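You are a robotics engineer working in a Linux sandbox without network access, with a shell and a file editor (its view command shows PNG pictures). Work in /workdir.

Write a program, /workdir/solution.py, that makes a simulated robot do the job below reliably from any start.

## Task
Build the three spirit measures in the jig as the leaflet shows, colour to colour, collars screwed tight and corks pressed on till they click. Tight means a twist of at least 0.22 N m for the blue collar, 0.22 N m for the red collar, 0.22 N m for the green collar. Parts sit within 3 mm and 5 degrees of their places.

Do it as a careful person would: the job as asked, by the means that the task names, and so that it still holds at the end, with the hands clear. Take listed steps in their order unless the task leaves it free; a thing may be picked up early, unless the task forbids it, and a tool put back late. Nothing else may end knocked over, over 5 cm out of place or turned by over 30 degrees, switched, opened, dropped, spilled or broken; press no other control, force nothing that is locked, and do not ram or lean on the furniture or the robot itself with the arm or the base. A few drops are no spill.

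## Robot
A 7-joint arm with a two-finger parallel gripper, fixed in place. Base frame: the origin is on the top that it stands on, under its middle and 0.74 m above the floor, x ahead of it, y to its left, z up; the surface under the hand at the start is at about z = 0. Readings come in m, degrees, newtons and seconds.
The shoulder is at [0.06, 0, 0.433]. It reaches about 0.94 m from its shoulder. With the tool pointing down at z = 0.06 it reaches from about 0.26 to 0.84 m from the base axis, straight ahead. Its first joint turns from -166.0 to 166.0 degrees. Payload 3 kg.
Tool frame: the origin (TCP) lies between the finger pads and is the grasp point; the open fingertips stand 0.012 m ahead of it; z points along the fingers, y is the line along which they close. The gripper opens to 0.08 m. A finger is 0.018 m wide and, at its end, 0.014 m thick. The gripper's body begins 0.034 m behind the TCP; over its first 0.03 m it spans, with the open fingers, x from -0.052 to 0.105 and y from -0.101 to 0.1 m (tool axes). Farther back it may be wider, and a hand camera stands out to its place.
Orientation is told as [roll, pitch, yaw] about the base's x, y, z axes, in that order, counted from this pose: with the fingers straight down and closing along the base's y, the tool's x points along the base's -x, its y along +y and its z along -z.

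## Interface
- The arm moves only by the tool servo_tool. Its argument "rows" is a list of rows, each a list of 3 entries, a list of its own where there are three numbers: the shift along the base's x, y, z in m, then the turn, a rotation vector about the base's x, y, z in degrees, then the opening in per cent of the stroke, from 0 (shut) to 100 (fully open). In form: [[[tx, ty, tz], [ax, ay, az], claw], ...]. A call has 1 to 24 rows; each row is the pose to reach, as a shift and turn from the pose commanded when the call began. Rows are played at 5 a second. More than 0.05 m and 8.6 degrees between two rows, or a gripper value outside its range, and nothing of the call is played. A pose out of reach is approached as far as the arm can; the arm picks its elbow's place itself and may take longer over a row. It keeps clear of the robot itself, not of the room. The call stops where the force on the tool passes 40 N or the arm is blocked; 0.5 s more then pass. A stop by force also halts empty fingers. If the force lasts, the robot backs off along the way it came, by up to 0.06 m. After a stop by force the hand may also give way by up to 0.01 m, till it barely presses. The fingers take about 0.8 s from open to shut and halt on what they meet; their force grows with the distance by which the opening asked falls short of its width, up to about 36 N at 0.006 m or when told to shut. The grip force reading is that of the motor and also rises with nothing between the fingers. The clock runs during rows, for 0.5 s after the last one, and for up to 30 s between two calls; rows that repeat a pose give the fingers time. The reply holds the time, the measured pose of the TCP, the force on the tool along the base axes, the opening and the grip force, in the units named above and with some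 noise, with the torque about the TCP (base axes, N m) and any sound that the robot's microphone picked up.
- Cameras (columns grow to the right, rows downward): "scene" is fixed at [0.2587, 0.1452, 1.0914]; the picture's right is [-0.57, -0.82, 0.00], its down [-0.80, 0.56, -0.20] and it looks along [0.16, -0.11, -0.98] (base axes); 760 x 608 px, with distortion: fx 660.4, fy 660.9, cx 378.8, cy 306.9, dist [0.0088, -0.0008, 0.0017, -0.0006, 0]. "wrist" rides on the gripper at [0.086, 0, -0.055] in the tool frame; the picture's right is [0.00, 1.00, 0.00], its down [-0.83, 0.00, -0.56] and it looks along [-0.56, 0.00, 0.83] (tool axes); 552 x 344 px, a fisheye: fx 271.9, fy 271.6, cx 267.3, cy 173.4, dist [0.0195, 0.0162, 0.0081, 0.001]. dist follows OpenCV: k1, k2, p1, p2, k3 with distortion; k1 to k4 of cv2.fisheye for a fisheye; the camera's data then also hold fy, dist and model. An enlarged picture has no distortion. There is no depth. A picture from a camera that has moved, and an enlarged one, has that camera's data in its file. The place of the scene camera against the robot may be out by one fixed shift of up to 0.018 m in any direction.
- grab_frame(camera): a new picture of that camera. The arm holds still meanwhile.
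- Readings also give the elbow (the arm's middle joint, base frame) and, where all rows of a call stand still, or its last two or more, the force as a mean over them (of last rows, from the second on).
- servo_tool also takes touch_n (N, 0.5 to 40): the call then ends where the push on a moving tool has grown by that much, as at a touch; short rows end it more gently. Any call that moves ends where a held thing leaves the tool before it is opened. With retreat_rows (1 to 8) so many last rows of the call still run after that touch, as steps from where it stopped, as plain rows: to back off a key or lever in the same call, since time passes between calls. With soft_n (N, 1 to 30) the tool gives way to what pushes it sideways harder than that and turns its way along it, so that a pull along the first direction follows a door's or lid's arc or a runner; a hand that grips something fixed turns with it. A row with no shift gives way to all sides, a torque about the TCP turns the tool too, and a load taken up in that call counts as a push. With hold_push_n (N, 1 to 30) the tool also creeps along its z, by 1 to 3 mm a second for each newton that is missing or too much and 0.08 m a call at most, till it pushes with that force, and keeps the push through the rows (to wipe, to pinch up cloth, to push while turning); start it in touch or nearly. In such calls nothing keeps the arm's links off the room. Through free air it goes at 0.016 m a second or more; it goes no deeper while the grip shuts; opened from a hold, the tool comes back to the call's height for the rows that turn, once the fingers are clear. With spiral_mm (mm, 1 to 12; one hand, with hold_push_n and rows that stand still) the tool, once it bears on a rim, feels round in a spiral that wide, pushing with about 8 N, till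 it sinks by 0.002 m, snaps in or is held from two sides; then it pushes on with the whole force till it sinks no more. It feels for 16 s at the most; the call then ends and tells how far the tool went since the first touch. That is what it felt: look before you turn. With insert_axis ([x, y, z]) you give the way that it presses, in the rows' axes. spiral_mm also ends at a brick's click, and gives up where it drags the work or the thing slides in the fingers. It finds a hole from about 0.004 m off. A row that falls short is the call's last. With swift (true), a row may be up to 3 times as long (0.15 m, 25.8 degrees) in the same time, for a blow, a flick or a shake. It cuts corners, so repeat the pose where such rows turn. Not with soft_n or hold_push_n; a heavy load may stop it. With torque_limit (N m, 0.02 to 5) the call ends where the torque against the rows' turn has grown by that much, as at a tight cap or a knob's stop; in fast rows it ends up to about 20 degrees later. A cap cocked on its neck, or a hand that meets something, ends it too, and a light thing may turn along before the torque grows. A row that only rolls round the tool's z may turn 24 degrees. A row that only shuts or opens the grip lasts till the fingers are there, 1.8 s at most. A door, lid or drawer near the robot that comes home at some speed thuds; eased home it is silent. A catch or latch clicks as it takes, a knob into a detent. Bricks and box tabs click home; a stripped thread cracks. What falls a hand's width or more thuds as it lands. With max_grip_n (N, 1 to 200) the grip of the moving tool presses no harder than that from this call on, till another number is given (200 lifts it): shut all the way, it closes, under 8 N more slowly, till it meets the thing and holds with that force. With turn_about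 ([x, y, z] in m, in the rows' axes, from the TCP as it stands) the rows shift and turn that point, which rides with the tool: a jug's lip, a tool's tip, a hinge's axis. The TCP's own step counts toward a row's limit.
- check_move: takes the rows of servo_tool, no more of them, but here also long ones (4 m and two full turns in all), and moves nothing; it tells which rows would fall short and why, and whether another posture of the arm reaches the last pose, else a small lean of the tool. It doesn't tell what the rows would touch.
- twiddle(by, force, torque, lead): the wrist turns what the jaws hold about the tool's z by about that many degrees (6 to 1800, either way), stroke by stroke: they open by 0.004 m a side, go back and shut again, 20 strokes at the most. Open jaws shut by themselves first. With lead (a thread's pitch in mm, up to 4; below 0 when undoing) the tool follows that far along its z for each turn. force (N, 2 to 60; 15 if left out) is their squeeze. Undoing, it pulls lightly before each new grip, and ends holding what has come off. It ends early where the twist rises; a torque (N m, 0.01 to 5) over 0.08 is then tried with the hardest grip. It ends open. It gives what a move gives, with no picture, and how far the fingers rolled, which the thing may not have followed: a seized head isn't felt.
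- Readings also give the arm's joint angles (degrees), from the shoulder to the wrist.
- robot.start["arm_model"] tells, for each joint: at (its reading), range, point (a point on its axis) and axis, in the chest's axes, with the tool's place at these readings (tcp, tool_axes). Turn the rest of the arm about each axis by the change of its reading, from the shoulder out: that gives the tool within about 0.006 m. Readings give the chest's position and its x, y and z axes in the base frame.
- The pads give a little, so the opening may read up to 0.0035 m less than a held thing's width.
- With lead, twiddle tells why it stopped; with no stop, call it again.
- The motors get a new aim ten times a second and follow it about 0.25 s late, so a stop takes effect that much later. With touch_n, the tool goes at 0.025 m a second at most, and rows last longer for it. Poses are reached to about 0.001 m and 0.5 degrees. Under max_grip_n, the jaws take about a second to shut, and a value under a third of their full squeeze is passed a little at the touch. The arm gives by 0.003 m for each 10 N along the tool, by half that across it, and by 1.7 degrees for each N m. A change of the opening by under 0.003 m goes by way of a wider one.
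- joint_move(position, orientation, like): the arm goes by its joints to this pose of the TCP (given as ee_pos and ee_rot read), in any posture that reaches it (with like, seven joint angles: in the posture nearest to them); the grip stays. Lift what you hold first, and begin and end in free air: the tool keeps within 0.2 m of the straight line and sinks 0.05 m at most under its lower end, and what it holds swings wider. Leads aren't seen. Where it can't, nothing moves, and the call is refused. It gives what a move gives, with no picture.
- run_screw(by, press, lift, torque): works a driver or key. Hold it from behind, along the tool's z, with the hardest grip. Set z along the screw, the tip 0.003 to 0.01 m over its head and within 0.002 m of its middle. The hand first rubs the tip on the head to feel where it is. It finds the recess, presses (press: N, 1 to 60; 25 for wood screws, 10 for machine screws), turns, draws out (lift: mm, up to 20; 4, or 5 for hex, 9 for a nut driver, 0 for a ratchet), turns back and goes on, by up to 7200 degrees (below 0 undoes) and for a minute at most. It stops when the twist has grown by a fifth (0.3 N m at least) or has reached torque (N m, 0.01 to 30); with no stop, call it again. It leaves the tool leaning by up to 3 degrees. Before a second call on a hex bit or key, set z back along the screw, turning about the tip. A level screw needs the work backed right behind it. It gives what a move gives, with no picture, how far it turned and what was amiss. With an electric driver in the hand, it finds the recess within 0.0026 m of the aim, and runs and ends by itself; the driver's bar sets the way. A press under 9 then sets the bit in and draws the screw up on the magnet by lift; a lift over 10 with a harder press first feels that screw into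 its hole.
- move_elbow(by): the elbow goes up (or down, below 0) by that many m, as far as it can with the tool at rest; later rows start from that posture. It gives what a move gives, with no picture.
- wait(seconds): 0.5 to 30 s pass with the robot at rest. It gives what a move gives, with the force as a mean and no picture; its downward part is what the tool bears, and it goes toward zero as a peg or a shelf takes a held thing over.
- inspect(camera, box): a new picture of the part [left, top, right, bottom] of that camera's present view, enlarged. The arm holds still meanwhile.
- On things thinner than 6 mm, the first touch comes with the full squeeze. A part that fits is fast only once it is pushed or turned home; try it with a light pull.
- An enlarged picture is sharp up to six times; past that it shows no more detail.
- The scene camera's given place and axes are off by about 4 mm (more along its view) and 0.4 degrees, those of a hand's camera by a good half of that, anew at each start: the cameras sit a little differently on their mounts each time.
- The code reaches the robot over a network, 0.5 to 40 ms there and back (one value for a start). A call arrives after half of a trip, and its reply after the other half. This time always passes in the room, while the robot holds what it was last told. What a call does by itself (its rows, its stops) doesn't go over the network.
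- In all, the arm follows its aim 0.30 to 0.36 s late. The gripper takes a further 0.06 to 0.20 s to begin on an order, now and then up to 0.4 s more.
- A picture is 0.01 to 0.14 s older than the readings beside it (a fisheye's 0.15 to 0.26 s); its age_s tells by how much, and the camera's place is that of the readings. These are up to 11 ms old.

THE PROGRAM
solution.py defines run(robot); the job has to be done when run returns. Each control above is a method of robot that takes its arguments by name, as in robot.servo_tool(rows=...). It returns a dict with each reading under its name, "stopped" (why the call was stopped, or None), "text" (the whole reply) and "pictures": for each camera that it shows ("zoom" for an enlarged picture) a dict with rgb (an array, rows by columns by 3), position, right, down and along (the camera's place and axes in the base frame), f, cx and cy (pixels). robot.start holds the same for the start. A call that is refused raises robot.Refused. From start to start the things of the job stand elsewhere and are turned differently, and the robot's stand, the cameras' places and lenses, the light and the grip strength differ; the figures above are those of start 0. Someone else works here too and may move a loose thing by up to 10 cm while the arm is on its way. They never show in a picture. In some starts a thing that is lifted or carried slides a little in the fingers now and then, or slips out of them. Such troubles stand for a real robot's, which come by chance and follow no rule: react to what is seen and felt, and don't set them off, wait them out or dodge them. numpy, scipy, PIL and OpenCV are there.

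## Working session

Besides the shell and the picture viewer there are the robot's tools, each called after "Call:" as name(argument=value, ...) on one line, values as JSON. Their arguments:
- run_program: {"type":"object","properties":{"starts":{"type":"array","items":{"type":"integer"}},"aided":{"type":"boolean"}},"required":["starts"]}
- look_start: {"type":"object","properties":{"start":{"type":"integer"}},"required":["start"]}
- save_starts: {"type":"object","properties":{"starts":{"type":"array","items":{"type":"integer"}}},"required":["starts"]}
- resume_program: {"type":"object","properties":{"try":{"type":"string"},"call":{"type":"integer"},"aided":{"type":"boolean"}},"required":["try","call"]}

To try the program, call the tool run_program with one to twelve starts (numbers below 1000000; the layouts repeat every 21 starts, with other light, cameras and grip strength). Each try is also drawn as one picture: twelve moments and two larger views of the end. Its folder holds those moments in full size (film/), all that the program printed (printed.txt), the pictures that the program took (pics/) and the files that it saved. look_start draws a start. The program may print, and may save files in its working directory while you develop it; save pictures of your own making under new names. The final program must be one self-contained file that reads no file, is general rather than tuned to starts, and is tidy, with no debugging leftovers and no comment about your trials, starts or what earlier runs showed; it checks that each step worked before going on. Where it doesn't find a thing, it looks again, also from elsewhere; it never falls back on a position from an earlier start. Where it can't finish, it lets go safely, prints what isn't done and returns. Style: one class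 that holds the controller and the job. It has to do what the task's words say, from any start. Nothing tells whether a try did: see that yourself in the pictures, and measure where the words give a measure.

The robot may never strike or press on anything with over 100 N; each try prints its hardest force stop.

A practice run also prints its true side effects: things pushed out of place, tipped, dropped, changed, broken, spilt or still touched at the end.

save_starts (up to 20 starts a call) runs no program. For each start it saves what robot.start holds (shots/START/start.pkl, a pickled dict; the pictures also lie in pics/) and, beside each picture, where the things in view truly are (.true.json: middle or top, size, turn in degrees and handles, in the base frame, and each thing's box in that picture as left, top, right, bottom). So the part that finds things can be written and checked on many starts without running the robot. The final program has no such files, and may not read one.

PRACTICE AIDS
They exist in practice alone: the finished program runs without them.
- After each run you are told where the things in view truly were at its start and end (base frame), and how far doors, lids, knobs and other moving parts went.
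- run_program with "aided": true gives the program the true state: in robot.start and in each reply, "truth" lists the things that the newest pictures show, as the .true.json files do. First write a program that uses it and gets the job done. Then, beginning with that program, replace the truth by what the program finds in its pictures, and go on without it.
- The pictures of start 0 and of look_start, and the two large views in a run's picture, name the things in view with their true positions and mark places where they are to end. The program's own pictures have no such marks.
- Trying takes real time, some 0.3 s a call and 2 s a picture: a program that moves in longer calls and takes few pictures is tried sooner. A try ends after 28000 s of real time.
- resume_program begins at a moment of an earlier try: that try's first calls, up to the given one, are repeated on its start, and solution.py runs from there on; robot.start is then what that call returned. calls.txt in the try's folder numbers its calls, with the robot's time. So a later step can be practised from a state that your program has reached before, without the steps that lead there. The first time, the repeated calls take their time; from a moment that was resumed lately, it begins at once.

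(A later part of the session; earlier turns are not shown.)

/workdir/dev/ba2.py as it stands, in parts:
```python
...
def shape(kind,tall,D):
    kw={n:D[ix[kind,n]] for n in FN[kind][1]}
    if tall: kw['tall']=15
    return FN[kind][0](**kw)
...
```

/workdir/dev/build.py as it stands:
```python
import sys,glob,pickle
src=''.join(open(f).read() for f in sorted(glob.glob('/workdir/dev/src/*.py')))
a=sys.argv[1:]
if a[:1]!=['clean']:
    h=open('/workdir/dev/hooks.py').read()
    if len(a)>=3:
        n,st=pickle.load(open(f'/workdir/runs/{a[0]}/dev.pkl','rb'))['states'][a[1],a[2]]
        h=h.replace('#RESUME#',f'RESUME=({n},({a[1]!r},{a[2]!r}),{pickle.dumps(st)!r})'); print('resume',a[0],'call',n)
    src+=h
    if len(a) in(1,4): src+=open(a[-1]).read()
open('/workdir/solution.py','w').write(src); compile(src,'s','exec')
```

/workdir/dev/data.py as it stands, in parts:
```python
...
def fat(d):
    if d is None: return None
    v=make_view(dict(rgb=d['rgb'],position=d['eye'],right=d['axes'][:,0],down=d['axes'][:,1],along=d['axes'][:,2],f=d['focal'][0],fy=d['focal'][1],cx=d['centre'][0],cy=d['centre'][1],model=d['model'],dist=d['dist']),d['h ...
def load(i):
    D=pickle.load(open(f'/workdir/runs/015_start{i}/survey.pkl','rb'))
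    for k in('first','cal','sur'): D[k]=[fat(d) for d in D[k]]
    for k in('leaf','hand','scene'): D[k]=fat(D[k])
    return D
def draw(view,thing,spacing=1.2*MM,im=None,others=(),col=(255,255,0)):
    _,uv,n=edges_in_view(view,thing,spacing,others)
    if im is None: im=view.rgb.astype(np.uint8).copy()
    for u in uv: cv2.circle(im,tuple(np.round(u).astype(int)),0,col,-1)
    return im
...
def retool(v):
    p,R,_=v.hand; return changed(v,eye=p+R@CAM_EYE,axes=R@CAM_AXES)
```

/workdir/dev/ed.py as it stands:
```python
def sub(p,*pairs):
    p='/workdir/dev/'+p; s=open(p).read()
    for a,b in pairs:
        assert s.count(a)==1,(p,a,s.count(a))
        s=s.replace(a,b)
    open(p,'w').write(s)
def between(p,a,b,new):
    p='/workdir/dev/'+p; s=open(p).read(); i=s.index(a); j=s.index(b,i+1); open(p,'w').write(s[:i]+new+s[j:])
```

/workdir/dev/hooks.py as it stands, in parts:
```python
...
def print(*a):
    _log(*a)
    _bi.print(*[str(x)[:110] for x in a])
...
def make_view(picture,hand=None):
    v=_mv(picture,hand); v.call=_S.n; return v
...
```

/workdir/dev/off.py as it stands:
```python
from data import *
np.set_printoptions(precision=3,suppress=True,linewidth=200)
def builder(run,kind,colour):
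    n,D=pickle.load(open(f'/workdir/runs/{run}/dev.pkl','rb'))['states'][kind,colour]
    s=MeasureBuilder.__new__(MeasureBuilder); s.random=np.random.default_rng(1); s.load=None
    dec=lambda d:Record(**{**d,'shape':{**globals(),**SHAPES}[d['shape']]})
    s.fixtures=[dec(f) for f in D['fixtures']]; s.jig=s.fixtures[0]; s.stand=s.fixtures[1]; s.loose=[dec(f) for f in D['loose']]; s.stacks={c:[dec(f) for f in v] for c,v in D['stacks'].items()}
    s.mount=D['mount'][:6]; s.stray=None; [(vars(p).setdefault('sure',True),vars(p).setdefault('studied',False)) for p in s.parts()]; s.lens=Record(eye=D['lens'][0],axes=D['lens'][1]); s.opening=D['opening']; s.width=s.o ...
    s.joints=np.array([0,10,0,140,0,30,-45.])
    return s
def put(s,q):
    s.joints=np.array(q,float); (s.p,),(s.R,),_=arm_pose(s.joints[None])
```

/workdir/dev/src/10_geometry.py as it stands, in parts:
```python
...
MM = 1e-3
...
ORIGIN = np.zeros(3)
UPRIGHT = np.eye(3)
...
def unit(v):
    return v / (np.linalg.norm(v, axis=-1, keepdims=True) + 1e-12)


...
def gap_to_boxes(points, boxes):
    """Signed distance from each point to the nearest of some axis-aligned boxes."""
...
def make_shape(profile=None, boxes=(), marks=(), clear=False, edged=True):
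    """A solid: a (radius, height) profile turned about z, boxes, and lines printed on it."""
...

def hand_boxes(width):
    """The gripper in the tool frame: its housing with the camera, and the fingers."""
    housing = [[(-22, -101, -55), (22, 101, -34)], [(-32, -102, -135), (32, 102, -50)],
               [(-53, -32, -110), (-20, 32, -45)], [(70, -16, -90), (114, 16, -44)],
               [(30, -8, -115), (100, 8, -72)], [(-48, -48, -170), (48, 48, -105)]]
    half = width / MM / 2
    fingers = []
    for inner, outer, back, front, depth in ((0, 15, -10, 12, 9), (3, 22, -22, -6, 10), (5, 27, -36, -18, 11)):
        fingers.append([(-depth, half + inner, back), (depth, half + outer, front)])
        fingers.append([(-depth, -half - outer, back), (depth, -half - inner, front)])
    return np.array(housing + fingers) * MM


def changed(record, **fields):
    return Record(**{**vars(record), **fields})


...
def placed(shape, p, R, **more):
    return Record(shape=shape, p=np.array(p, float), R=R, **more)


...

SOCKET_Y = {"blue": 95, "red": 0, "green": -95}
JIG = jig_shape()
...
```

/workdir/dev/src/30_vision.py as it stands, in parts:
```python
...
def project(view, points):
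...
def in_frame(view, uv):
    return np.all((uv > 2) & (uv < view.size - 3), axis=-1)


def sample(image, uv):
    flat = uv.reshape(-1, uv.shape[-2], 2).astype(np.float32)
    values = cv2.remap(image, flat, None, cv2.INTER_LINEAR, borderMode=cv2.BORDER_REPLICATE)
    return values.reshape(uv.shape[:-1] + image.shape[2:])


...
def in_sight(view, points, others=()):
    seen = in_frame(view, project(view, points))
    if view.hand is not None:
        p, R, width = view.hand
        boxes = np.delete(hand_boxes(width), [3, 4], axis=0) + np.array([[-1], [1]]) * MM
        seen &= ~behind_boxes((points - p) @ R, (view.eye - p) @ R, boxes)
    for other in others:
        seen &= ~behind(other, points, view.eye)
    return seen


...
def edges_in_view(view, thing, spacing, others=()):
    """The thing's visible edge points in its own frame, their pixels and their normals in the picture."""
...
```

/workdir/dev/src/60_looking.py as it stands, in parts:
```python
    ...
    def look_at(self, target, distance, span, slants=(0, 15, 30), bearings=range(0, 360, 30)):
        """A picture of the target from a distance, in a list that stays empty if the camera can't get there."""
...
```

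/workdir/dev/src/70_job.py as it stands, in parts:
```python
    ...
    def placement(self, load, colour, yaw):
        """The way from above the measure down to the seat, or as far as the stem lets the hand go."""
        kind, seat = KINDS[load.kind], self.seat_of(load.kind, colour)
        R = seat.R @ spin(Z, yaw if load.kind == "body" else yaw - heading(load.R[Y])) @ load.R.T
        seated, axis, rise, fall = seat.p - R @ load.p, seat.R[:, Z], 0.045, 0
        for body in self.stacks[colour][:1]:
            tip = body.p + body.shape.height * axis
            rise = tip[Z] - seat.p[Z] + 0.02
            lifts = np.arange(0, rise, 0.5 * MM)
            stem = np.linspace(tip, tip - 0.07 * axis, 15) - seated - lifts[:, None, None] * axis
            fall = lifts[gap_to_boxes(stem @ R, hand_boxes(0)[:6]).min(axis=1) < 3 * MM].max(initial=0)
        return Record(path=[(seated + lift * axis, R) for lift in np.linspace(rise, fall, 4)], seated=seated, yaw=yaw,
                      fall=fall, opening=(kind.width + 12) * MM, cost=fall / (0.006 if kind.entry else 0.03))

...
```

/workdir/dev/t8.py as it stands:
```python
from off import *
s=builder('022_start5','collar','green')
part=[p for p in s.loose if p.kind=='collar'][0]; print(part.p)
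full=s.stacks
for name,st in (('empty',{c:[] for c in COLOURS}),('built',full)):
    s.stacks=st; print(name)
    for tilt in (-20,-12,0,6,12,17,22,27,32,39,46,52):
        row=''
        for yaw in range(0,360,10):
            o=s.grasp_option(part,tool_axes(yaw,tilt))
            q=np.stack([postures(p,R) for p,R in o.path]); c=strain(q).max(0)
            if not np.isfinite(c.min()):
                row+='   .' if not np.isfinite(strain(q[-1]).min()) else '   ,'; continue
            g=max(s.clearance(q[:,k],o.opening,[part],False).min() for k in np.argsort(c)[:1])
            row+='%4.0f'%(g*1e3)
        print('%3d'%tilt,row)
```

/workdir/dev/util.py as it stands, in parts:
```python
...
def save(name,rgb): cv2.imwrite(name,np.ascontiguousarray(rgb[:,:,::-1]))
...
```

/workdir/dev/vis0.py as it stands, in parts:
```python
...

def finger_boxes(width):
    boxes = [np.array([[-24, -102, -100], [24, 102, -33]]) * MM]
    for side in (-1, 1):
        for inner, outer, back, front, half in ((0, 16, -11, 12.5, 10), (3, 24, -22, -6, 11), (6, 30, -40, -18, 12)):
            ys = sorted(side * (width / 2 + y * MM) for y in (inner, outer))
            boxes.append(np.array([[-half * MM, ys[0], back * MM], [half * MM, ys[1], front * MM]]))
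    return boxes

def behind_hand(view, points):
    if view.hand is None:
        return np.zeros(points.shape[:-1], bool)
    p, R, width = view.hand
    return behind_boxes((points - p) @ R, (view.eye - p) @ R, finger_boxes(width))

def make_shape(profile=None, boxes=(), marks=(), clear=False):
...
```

View /tmp/a.png

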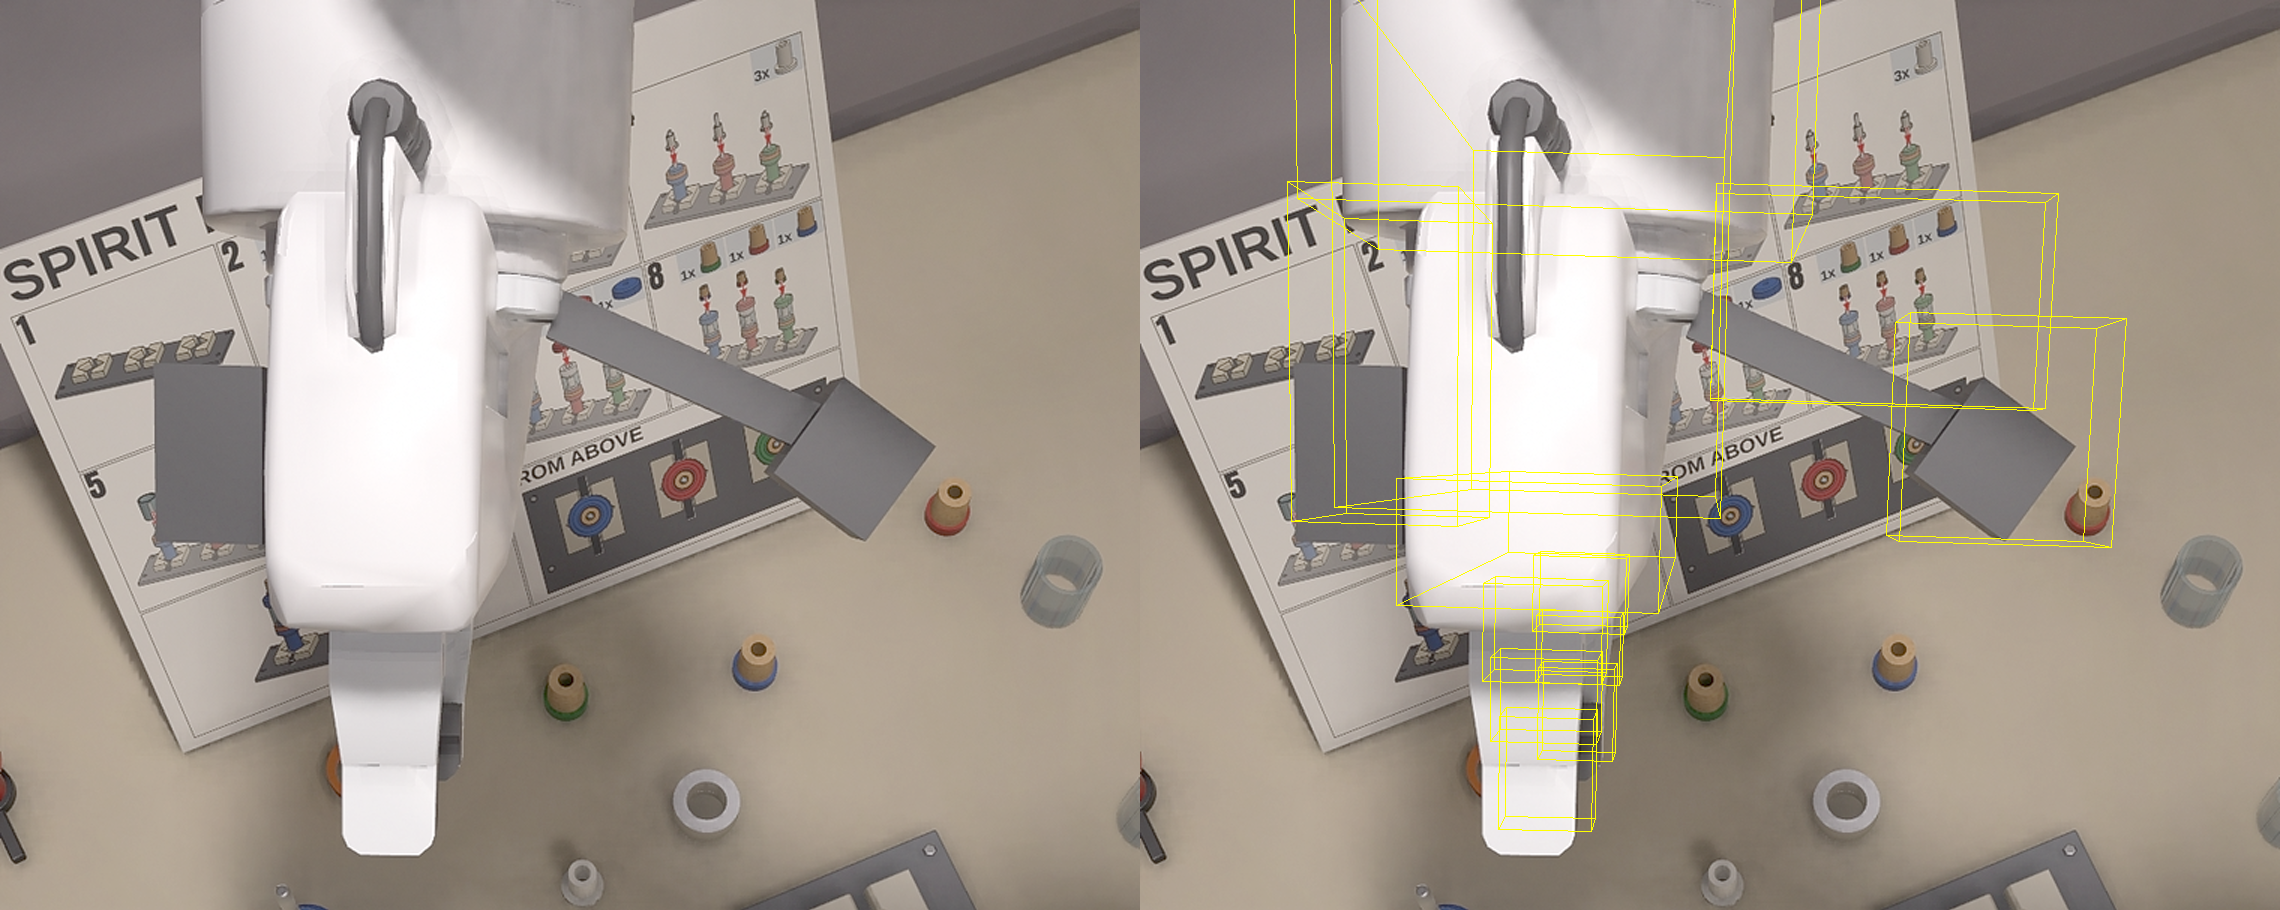

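View /tmp/b.png

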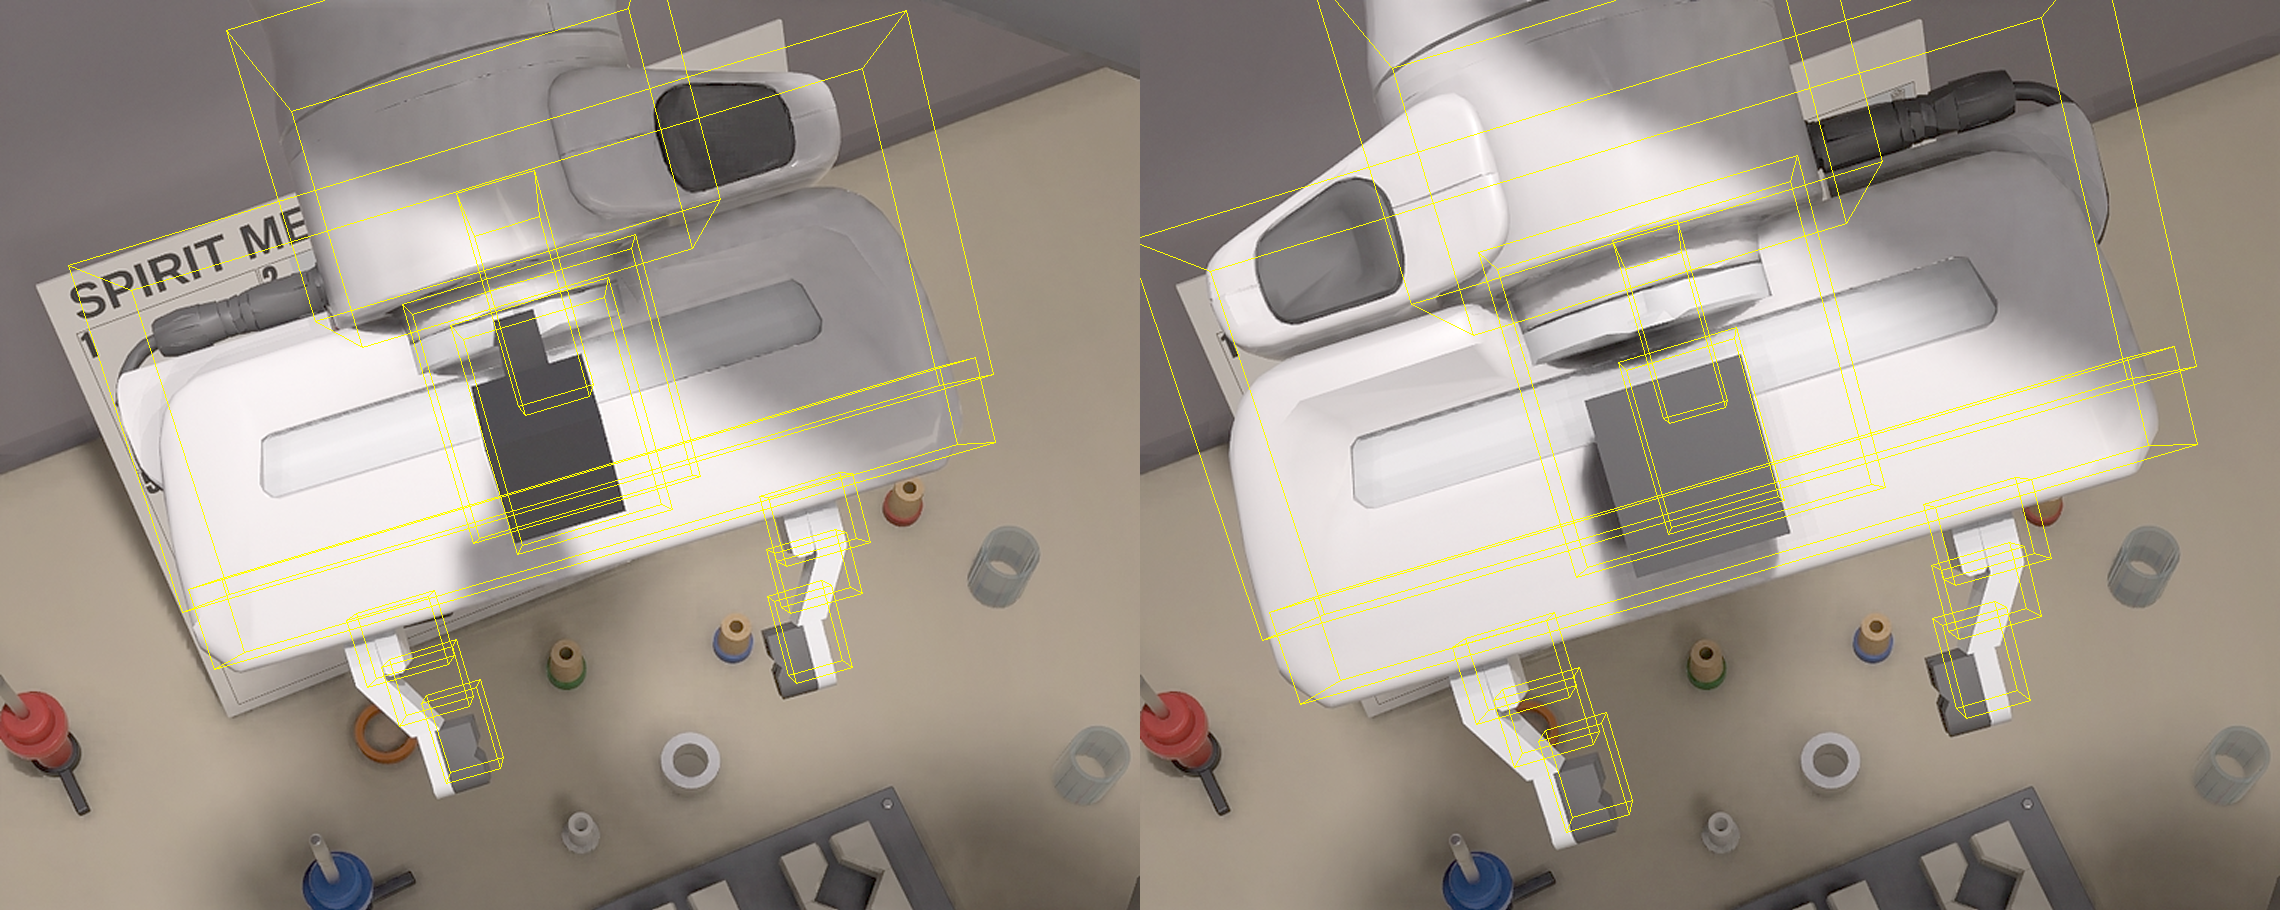

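```bash
cd /workdir/dev && ls ../shots ../runs; cat data.py; cat t7.py; cat > t10.py <<'E'
from data import *
np.set_printoptions(precision=1,suppress=True)
D=pickle.load(open('/workdir/runs/023_start5/hand.pkl','rb'))
def ray(i,uv):
    side,pic,p,R,w=D[i]; v=make_view(pic); uv=np.array(uv)/1.5
    d=v.axes@np.r_[(uv-v.centre)/v.focal,1]
    return (v.eye-p)@R,unit(d@R)
def tri(*obs):
    A=0;b=0
    for o in obs:
        e,d=ray(*o); M=np.eye(3)-np.outer(d,d); A=A+M; b=b+M@e
    return np.linalg.solve(A,b)*1e3
for i in range(3): print(ray(i,(500,400))[0]*1e3)
print('tip',tri((1,(838,115)),(2,(70,290))))
print('fingertip',tri((1,(815,690)),(2,(410,835))))
E
python t10.py
```

```text
../runs:
002_start0
003_start4
004_start6
005_start0
006_start0
007_start9
008_start0
009_start0
010_start0
011_start0
012_start0
013_start0
014_start0
015_start0
015_start1
015_start2
015_start3
015_start4
015_start5
015_start6
015_start7
015_start8
015_start9
016_start4
017_start0
018_start0
019_start0
020_start1
020_start2
020_start3
020_start4
020_start5
020_start6
020_start7
020_start8
020_start9
021_start7
022_start1
022_start3
022_start5
022_start7
023_start5

../shots:
0
1
2
3
4
5
6
7
8
9
import sys,glob,pickle,os,time,json
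src=''.join(open(f).read() for f in sorted(glob.glob('/workdir/dev/src/*.py')))
exec(compile(src,'all','exec'))
from util import save,tile
def fat(d):
    if d is None: return None
    v=make_view(dict(rgb=d['rgb'],position=d['eye'],right=d['axes'][:,0],down=d['axes'][:,1],along=d['axes'][:,2],f=d['focal'][0],fy=d['focal'][1],cx=d['centre'][0],cy=d['centre'][1],model=d['model'],dist=d['dist']),d['hand']); return v
def load(i):
    D=pickle.load(open(f'/workdir/runs/015_start{i}/survey.pkl','rb'))
    for k in('first','cal','sur'): D[k]=[fat(d) for d in D[k]]
    for k in('leaf','hand','scene'): D[k]=fat(D[k])
    return D
def draw(view,thing,spacing=1.2*MM,im=None,others=(),col=(255,255,0)):
    _,uv,n=edges_in_view(view,thing,spacing,others)
    if im is None: im=view.rgb.astype(np.uint8).copy()
    for u in uv: cv2.circle(im,tuple(np.round(u).astype(int)),0,col,-1)
    return im
CAM_EYE=np.array([.086,0,-.055]); a_=np.radians(34.1); CAM_AXES=np.array([[0,1,0],[-np.cos(a_),0,-np.sin(a_)],[-np.sin(a_),0,np.cos(a_)]]).T
def retool(v):
    p,R,_=v.hand; return changed(v,eye=p+R@CAM_EYE,axes=R@CAM_AXES)
from off import *
for i in range(10):
    import ast
    for run in (f'022_start{i}',f'020_start{i}',f'018_start{i}'):
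        try: L=[l for l in open(f'/workdir/runs/{run}/log.txt') if '] loose' in l][0]; break
        except Exception: pass
    P=ast.literal_eval(L[L.index('[('):]); st=placed(ROBOT_STAND,ORIGIN,UPRIGHT)
    r=sorted((round(float(gap_to(np.array([*p[2],5])*MM,st))*1e3),p[0],p[2]) for p in P); far=max((round(np.hypot(p[2][0]-60,p[2][1])),p[0]) for p in P)
    print(i,r[:3],far)
[ 29.4 450.4 -59.7]
[480.    1.3 -58.6]
[-420.3    0.2  -60.7]
tip [ -20.5  -91.1 -123.5]
fingertip [-15.1 -52.2  14.5]
```

```bash
cd /workdir/dev && python - <<'E'
from ed import *
between('src/10_geometry.py','def hand_boxes(width):','def changed(record','''def finger_boxes(width):
    half, boxes = width / MM / 2, []
    for inner, outer, back, front, depth in ((0, 15, -10, 12, 9), (3, 22, -22, -6, 10), (5, 27, -36, -18, 11)):
        boxes.append([(-depth, half + inner, back), (depth, half + outer, front)])
        boxes.append([(-depth, -half - outer, back), (depth, -half - inner, front)])
    return np.array(boxes) * MM


def hand_boxes(width):
    """The gripper in the tool frame."""
    return np.concatenate([HOUSING, CAMERA, finger_boxes(width)])


''')
sub('src/10_geometry.py',('SOCKET_Y = {"blue"','''HOUSING = np.array([[(-22, -102, -125), (22, 105, -34)], [(-53, -20, -83), (-20, 20, -44)],
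                    [(-34, -34, -110), (34, 34, -86)], [(-47, -47, -170), (47, 47, -103)],
                    [(-62, -95, -145), (62, -30, -103)]]) * MM
CAMERA = np.array([[(72, -14, -82), (106, 14, -48)], [(28, -7, -103), (82, 7, -66)]]) * MM
SOCKET_Y = {"blue"'''))
sub('src/30_vision.py',('np.delete(hand_boxes(width), [3, 4], axis=0)','np.concatenate([HOUSING, finger_boxes(width)])'))
sub('src/70_job.py',('gap_to_boxes(stem @ R, hand_boxes(0)[:6])','gap_to_boxes(stem @ R, [*HOUSING, *CAMERA])'))
E
cat ed.py; sed -i 's/for tilt in (-20,-12,0,6,12,17,22,27,32,39,46,52)/for tilt in (-40,-34,-28,-24,-20,-12,0,12,22,27,32,39,46,52)/' t8.py; python t8.py
```

```text
def sub(p,*pairs):
    p='/workdir/dev/'+p; s=open(p).read()
    for a,b in pairs:
        assert s.count(a)==1,(p,a,s.count(a))
        s=s.replace(a,b)
    open(p,'w').write(s)
def between(p,a,b,new):
    p='/workdir/dev/'+p; s=open(p).read(); i=s.index(a); j=s.index(b,i+1); open(p,'w').write(s[:i]+new+s[j:])
[ 0.184 -0.021  0.   ]
empty
-40  -95 -85 -85-115 -94 -74 -61 -50 -50 -50 -50 -50 -47 -43 -30 -15 -15 -15 -15 -15 -15 -15 -28 -41 -46 -50 -50 -56 -59 -60 -71-106-111 -85 -95-101
-34    , -84 -72-113 -93 -61 -49 -49 -49 -49 -49 -49 -49 -45 -33 -18  -7  -6  -3  -3  -3 -16 -31 -44 -48 -49 -49 -49 -50 -51 -78-110-107 -88   ,   ,
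-28    ,   ,   ,-103 -97 -62 -50 -50 -50 -50 -50 -50 -50 -45 -36 -22  -6  -6   1   1  -4 -20 -34 -45 -50 -50 -50 -50 -50 -52 -81-100   ,   ,   ,   ,
-24    .   .   ,   , -83 -60 -51 -50 -50 -50 -50 -50 -50 -46 -37 -24  -8  -5   3   0  -7 -23 -36 -46 -50 -50 -50 -50 -50 -57 -75   ,   ,   .   .   .
-20    .   .   .   ,   , -58 -50 -50 -50 -50 -50 -50 -50 -47 -39 -26 -11  -4  -1  -4  -9 -25 -39 -47 -50 -50 -50 -50 -50 -50   ,   ,   .   .   .   .
-12    .   .   .   ,   ,   , -50 -50 -50 -50 -50 -50 -50 -49 -43 -30 -16 -12  -9 -12 -20 -33 -43 -49 -50 -50 -50 -50 -50 -50   ,   ,   .   .   .   .
  0  -45 -45 -45 -40 -48 -47 -50 -50 -49 -50 -50 -49 -47 -48 -47 -34 -23 -22 -19 -29 -42 -47 -48 -47 -50 -49 -49 -49 -49 -49 -48 -48 -47 -45 -45 -45
 12  -44 -44 -44 -39 -45 -49 -50 -50 -50 -50 -50 -50   ,   ,   .   .   .   .   .   .   .   ,   , -50 -50 -50 -50 -50 -50 -50 -50 -49 -43 -39 -44 -44
 22  -31 -33 -31 -28 -39 -46 -50 -51 -51 -51 -51 -58 -51   ,   ,   .   .   .   .   .   ,   ,   , -59 -51 -51 -51 -51 -51 -50 -50 -46 -38 -28 -31 -33
 27  -24 -25 -24 -22 -37 -45 -50 -50 -50 -50 -50 -54 -83-100   ,   ,   ,   .   ,   ,   ,-100 -83 -59 -52 -50 -50 -50 -50 -50 -50 -45 -35 -21 -24 -25
 32  -16 -17 -16 -19 -34 -45 -49 -49 -50 -50 -50 -50 -77-104-104   ,   ,   ,   ,   , -68-113 -85 -55 -50 -50 -50 -50 -49 -49 -49 -45 -32 -18 -16 -17
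 39   -3  -5  -5 -15 -30 -44 -48 -50 -51 -53 -56 -56 -73-108-114 -83 -97 -97 -97 -83 -83 -69 -51 -51 -51 -51 -51 -51 -50 -50 -47 -41 -28 -13  -5  -5
 46    1   1   4 -11 -27 -41 -46 -48 -59 -59 -79 -79 -94-113-109-109-100-100-100-100 -83 -59 -51 -51 -51 -51 -51 -48 -48 -47 -46 -38 -25  -9   1   1
 52   -1   1   1  -7 -23 -38 -48 -50 -50 -50 -77 -74-104-112-111-108-105-105-105-105 -78 -52 -51 -51 -50 -50 -50 -50 -50 -48 -48 -36 -22  -6  -1  -1
built
-40  -95 -85 -85-115 -94 -74 -61 -50 -50 -50 -50 -50 -47 -43 -30 -41 -37 -23 -20 -18 -17 -17 -28 -41 -46 -50 -50 -56 -59 -60 -71-106-111 -85 -95-101
-34    , -84 -72-113 -93 -61 -49 -49 -49 -49 -49 -49 -49 -45 -33 -27 -25 -16  -8  -3 -12 -25 -31 -44 -48 -49 -49 -49 -50 -51 -78-110-107 -88   ,   ,
-28    ,   ,   ,-103 -97 -62 -50 -50 -50 -50 -50 -50 -50 -45 -36 -22 -12 -52 -63 -62 -42 -20 -34 -45 -50 -50 -50 -50 -50 -52 -81-100   ,   ,   ,   ,
-24    .   .   ,   , -83 -60 -51 -50 -50 -50 -50 -50 -50 -46 -37 -24 -12 -29 -63 -50 -35 -23 -36 -46 -50 -50 -50 -50 -50 -57 -75   ,   ,   .   .   .
-20    .   .   .   ,   , -58 -50 -50 -50 -50 -50 -50 -50 -47 -39 -26 -20 -17 -58  -5  -9 -25 -39 -47 -50 -50 -50 -50 -50 -50   ,   ,   .   .   .   .
-12    .   .   .   ,   ,   , -50 -50 -50 -50 -50 -50 -50 -49 -43 -30 -21 -22 -21 -12 -20 -33 -43 -49 -50 -50 -50 -50 -50 -50   ,   ,   .   .   .   .
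  0  -45 -45 -45 -40 -48 -47 -50 -50 -49 -50 -50 -49 -47 -48 -47 -34 -23 -22 -19 -29 -42 -47 -48 -47 -50 -49 -49 -49 -49 -49 -48 -48 -47 -45 -45 -45
 12  -44 -44 -44 -39 -45 -49 -50 -50 -50 -50 -50 -50   ,   ,   .   .   .   .   .   .   .   ,   , -50 -50 -50 -50 -50 -50 -50 -50 -49 -43 -39 -44 -44
 22  -62 -48 -31 -28 -39 -46 -50 -51 -51 -51 -51 -58 -51   ,   ,   .   .   .   .   .   ,   ,   , -59 -51 -51 -51 -51 -51 -50 -50 -46 -38 -28 -31 -43
 27  -60 -60 -42 -22 -37 -45 -50 -50 -50 -50 -50 -54 -83-100   ,   ,   ,   .   ,   ,   ,-100 -83 -59 -52 -50 -50 -50 -50 -50 -50 -45 -35 -21 -32 -51
 32  -60 -63 -43 -21 -34 -45 -49 -49 -50 -50 -50 -50 -77-104-104   ,   ,   ,   ,   , -68-113 -85 -55 -50 -50 -50 -50 -49 -49 -49 -45 -42 -39 -26 -43
 39  -21 -21 -21 -15 -30 -44 -48 -50 -51 -53 -56 -56 -73-108-114 -83 -97 -97 -97 -83 -83 -69 -51 -51 -51 -51 -51 -51 -50 -50 -47 -41 -28 -39 -36 -21
 46  -41 -39 -21 -16 -27 -41 -46 -48 -59 -59 -79 -79 -94-113-109-109-100-100-100-100 -83 -59 -51 -51 -51 -51 -51 -48 -48 -47 -46 -38 -31 -40 -36 -29
 52  -57 -54 -29 -16 -23 -38 -48 -50 -50 -50 -77 -74-104-112-111-108-105-105-105-105 -78 -52 -51 -51 -50 -50 -50 -50 -50 -48 -48 -36 -33 -33 -33 -38
```

```bash
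cd /workdir/dev && cat > t11.py <<'E'
from data import *
ims=[]
st=placed(make_shape(None,[[(-200,-135,0),(150,210,102)]]),ORIGIN,UPRIGHT)
for i in (5,8,4,6):
    D=load(i); best=[]
    for v in D['sur']+D['cal']:
        if v is None: continue
        v=retool(v); pts,uv,n=edges_in_view(v,st,3*MM); low=(pts[:,2]<1e-3).sum()
        best.append((low,id(v),v))
    best.sort(reverse=True)
    for _,_,v in best[:2]:
        v.rgb=255*(v.rgb/255)**0.6
        ims.append(draw(v,st,6*MM,col=(255,0,0)))
h=min(a.shape[0] for a in ims); w=min(a.shape[1] for a in ims)
save('/tmp/a.png',np.vstack([np.hstack([a[:h,:w] for a in ims[:4]]),np.hstack([a[:h,:w] for a in ims[4:]])]))
E
python t11.py
```

```text
(no output)
```

View /tmp/a.png

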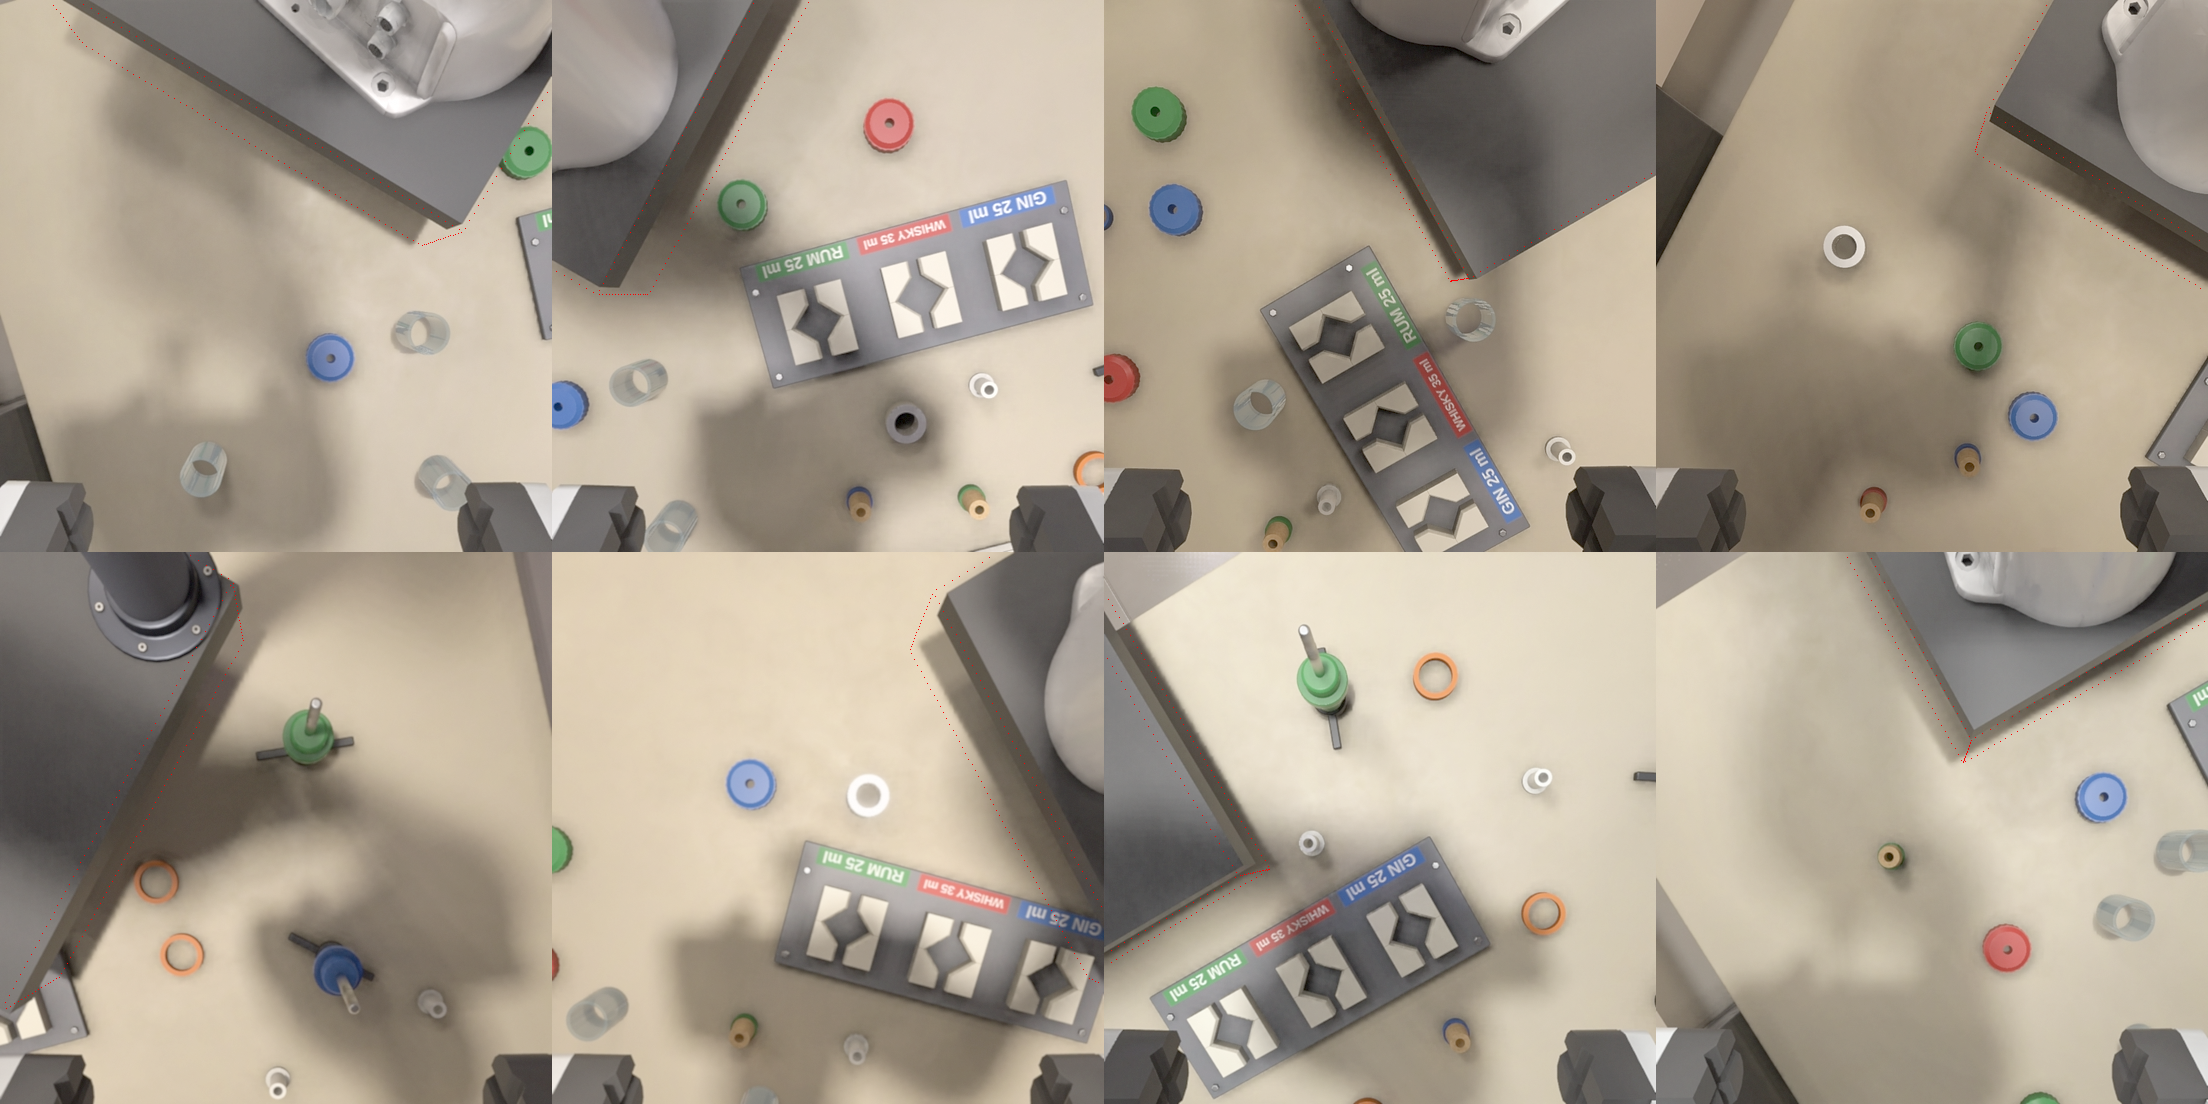

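```bash
cd /workdir/dev && cat > t12.py <<'E'
from data import *
# score lines along y at (x,z) and along x at (y,z) by grain match over many views
def scan(views,axis,span,us,zs):
    S=np.zeros((len(zs),len(us))); N=S.copy()
    t=np.linspace(*span,40)
    for v in views:
        for i,z in enumerate(zs):
            P=np.zeros((len(us),len(t),3)); P[...,axis]=us[:,None]; P[...,1-axis]=t; P[...,2]=z; P*=MM
            uv=project(v,P); d=np.zeros(3); d[1-axis]=1e-4; n=unit(project(v,P+d)-uv)[...,::-1]*[1,-1]
            ok=in_frame(v,uv)&(uv[...,1]<460)
            a=sample(v.smooth,uv+n).sum(-1); b=sample(v.smooth,uv-n).sum(-1)
            m=abs(np.log(a+60)-np.log(b+60)); m=m/(m+0.06)
            S[i]+=(m*ok).sum(1); N[i]+=ok.sum(1)
    return S/(N+20)
V=[]
for i in range(10):
    D=load(i); V+=[retool(v) for v in D['sur']+D['cal'] if v is not None]
zs=np.arange(-4,125,1.); ims=[]
for axis,span,us in ((0,(-110,190),np.arange(100,180,.5)),(1,(-170,120),np.arange(160,240,.5)),(1,(-170,120),np.arange(-170,-90,.5))):
    S=scan(V,axis,span,us,zs); m=(S==maximum_filter(S,9))
    print(sorted([(round(float(S[i,j]),2),float(us[j]),float(zs[i])) for i,j in zip(*np.nonzero(m))],reverse=True)[:6])
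    ims.append(cv2.resize(np.clip(S[::-1]/S.max()*255,0,255).astype(np.uint8),None,fx=2.5,fy=5))
save('/tmp/a.png',np.dstack([np.hstack(ims)]*3))
E
python t12.py
```

```text
[(0.44, 148.0, 11.0), (0.44, 144.0, -3.0), (0.43, 146.0, 105.0), (0.38, 153.0, 118.0), (0.37, 160.0, 51.0), (0.37, 145.5, 62.0)]
[(0.5, 214.0, 94.0), (0.48, 219.0, 13.0), (0.48, 216.5, 67.0), (0.43, 220.0, 82.0), (0.4, 220.5, 116.0), (0.38, 229.0, 115.0)]
[(0.42, -133.5, 84.0), (0.4, -129.5, 100.0), (0.4, -130.0, 70.0), (0.38, -131.5, 107.0), (0.37, -124.5, 83.0), (0.35, -139.0, 102.0)]
```

View /tmp/a.png

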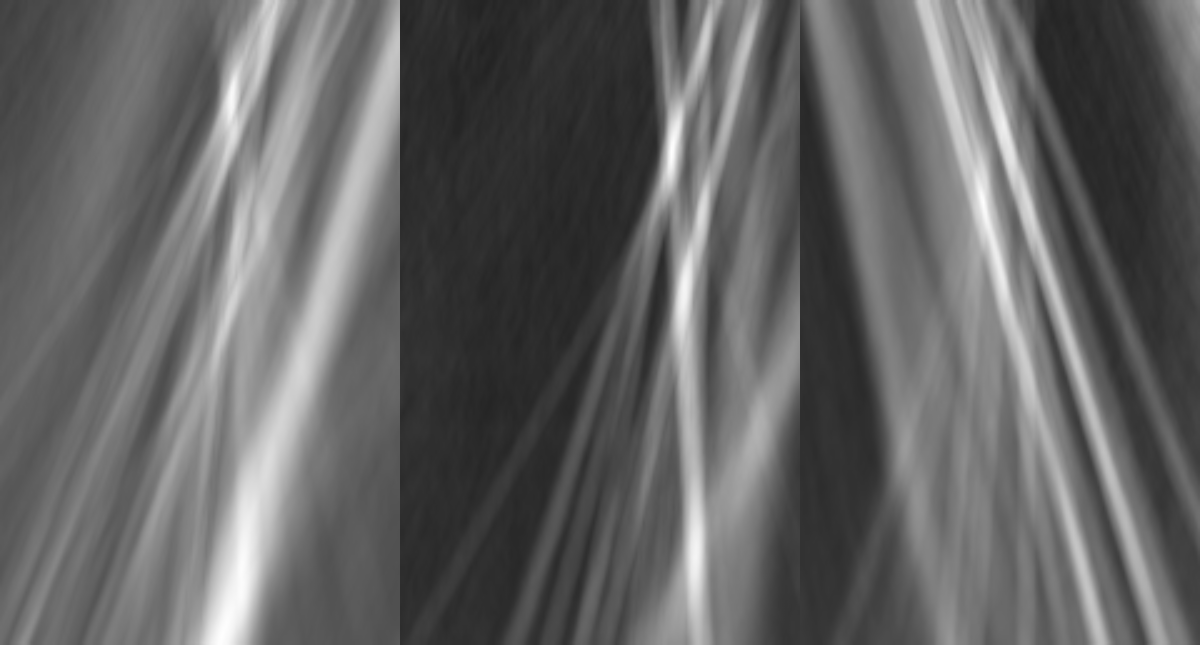

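```bash
cd /workdir/dev && cat > exp3.py <<'E'
def EXPERIMENT(b):
    out=[]
    for t,bs in (((0.146,-0.13,0.06),(-20,-45,-75)),((0.146,0.214,0.06),(20,45,80)),((-0.1,0.214,0.06),(60,90)),((-0.1,-0.13,0.06),(-60,-90))):
        for bb in bs:
            for v in b.look_at(np.array(t),0.26,0.15,(70,60,50),bb+np.array([0,-10,10,180,170,190])):
                out.append({k:x for k,x in vars(v).items() if k not in('smooth','grain')})
    _pk.dump(out,open('ped.pkl','wb'))
E
python build.py 022_start5 body blue exp3.py
```

```text
resume 022_start5 call 49
```

Call:
resume_program(try="022_start5", call=49)

```text
start 5: the program ran to its end; ended at 151 s after 35 calls; force stops 0; side effects: none; picture: runs/024_start5/film.png
truly, at the start (base frame, m): blue valve body middle [0.572, 0.043, 0.075], turned 139.0 degrees; seal ring middle [0.596, -0.069, 0.004], turned -111.0 degrees; plunger middle [0.508, 0.174, 0.013], turned -64.0 degrees; sight tube middle [0.08, -0.41, 0.022], turned 12.0 degrees; red valve body middle [0.781, 0.02, 0.082], turned -130.0 degrees; seal ring middle [0.686, 0.247, 0.004], turned 131.0 degrees; plunger middle [0.459, -0.053, 0.013], turned -54.0 degrees; sight tube middle [0.185, -0.204, 0.022], turned 63.0 degrees; spacer ring middle [0.413, -0.117, 0.011], turned -98.0 degrees; green valve body middle [0.637, 0.152, 0.075], turned -101.0 degrees; seal ring middle [0.643, 0.308, 0.004], turned -40.0 degrees; plunger middle [0.566, 0.199, 0.013], turned -167.0 degrees; sight tube middle [0.276, -0.311, 0.022], turned 173.0 degrees; blue collar middle [0.129, -0.266, 0.007], turned 9.0 degrees; blue cork middle [0.417, -0.206, 0.015], turned 52.0 degrees; red collar middle [0.264, 0.104, 0.007], turned 34.0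 degrees
truly, at the end (base frame, m): blue valve body middle [0.572, 0.043, 0.075], turned 139.0 degrees; seal ring middle [0.596, -0.069, 0.004], turned -111.0 degrees; plunger middle [0.508, 0.174, 0.013], turned -64.0 degrees; sight tube middle [0.08, -0.41, 0.022], turned 12.0 degrees; red valve body middle [0.781, 0.02, 0.082], turned -130.0 degrees; seal ring middle [0.686, 0.247, 0.004], turned 131.0 degrees; plunger middle [0.459, -0.053, 0.013], turned -54.0 degrees; sight tube middle [0.185, -0.204, 0.022], turned 63.0 degrees; spacer ring middle [0.413, -0.117, 0.011], turned -98.0 degrees; green valve body middle [0.637, 0.152, 0.075], turned -101.0 degrees; seal ring middle [0.643, 0.308, 0.004], turned -40.0 degrees; plunger middle [0.566, 0.199, 0.013], turned -167.0 degrees; sight tube middle [0.276, -0.311, 0.022], turned 173.0 degrees; blue collar middle [0.129, -0.266, 0.007], turned 9.0 degrees; blue cork middle [0.417, -0.206, 0.015], turned 52.0 degrees; red collar middle [0.264, 0.104, 0.007], turned 34.0 degrees
real 109 s cpu 6
```

```bash
cd /workdir/dev && cat > t13.py <<'E'
from data import *
V=[fat(d) for d in pickle.load(open('/workdir/runs/024_start5/ped.pkl','rb'))]
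st=placed(make_shape(None,[[(-200,-130,70),(146,214,100)]]),ORIGIN,UPRIGHT)
ims=[]
for v in V:
    v.rgb=255*(v.rgb/255)**0.6; ims.append(draw(v,st,8*MM,col=(255,0,0))[:440*2,:552])
print(len(ims),[a.shape for a in ims])
ims=[cv2.resize(a,(440,440)) for a in ims]; ims+=[ims[0]*0]*(10-len(ims))
save('/tmp/a.png',np.vstack([np.hstack(ims[:5]),np.hstack(ims[5:])]))
E
python t13.py
```

```text
10 [(552, 552, 3), (552, 552, 3), (552, 552, 3), (552, 552, 3), (552, 552, 3), (552, 552, 3), (552, 552, 3), (552, 552, 3), (552, 552, 3), (552, 552, 3)]
```

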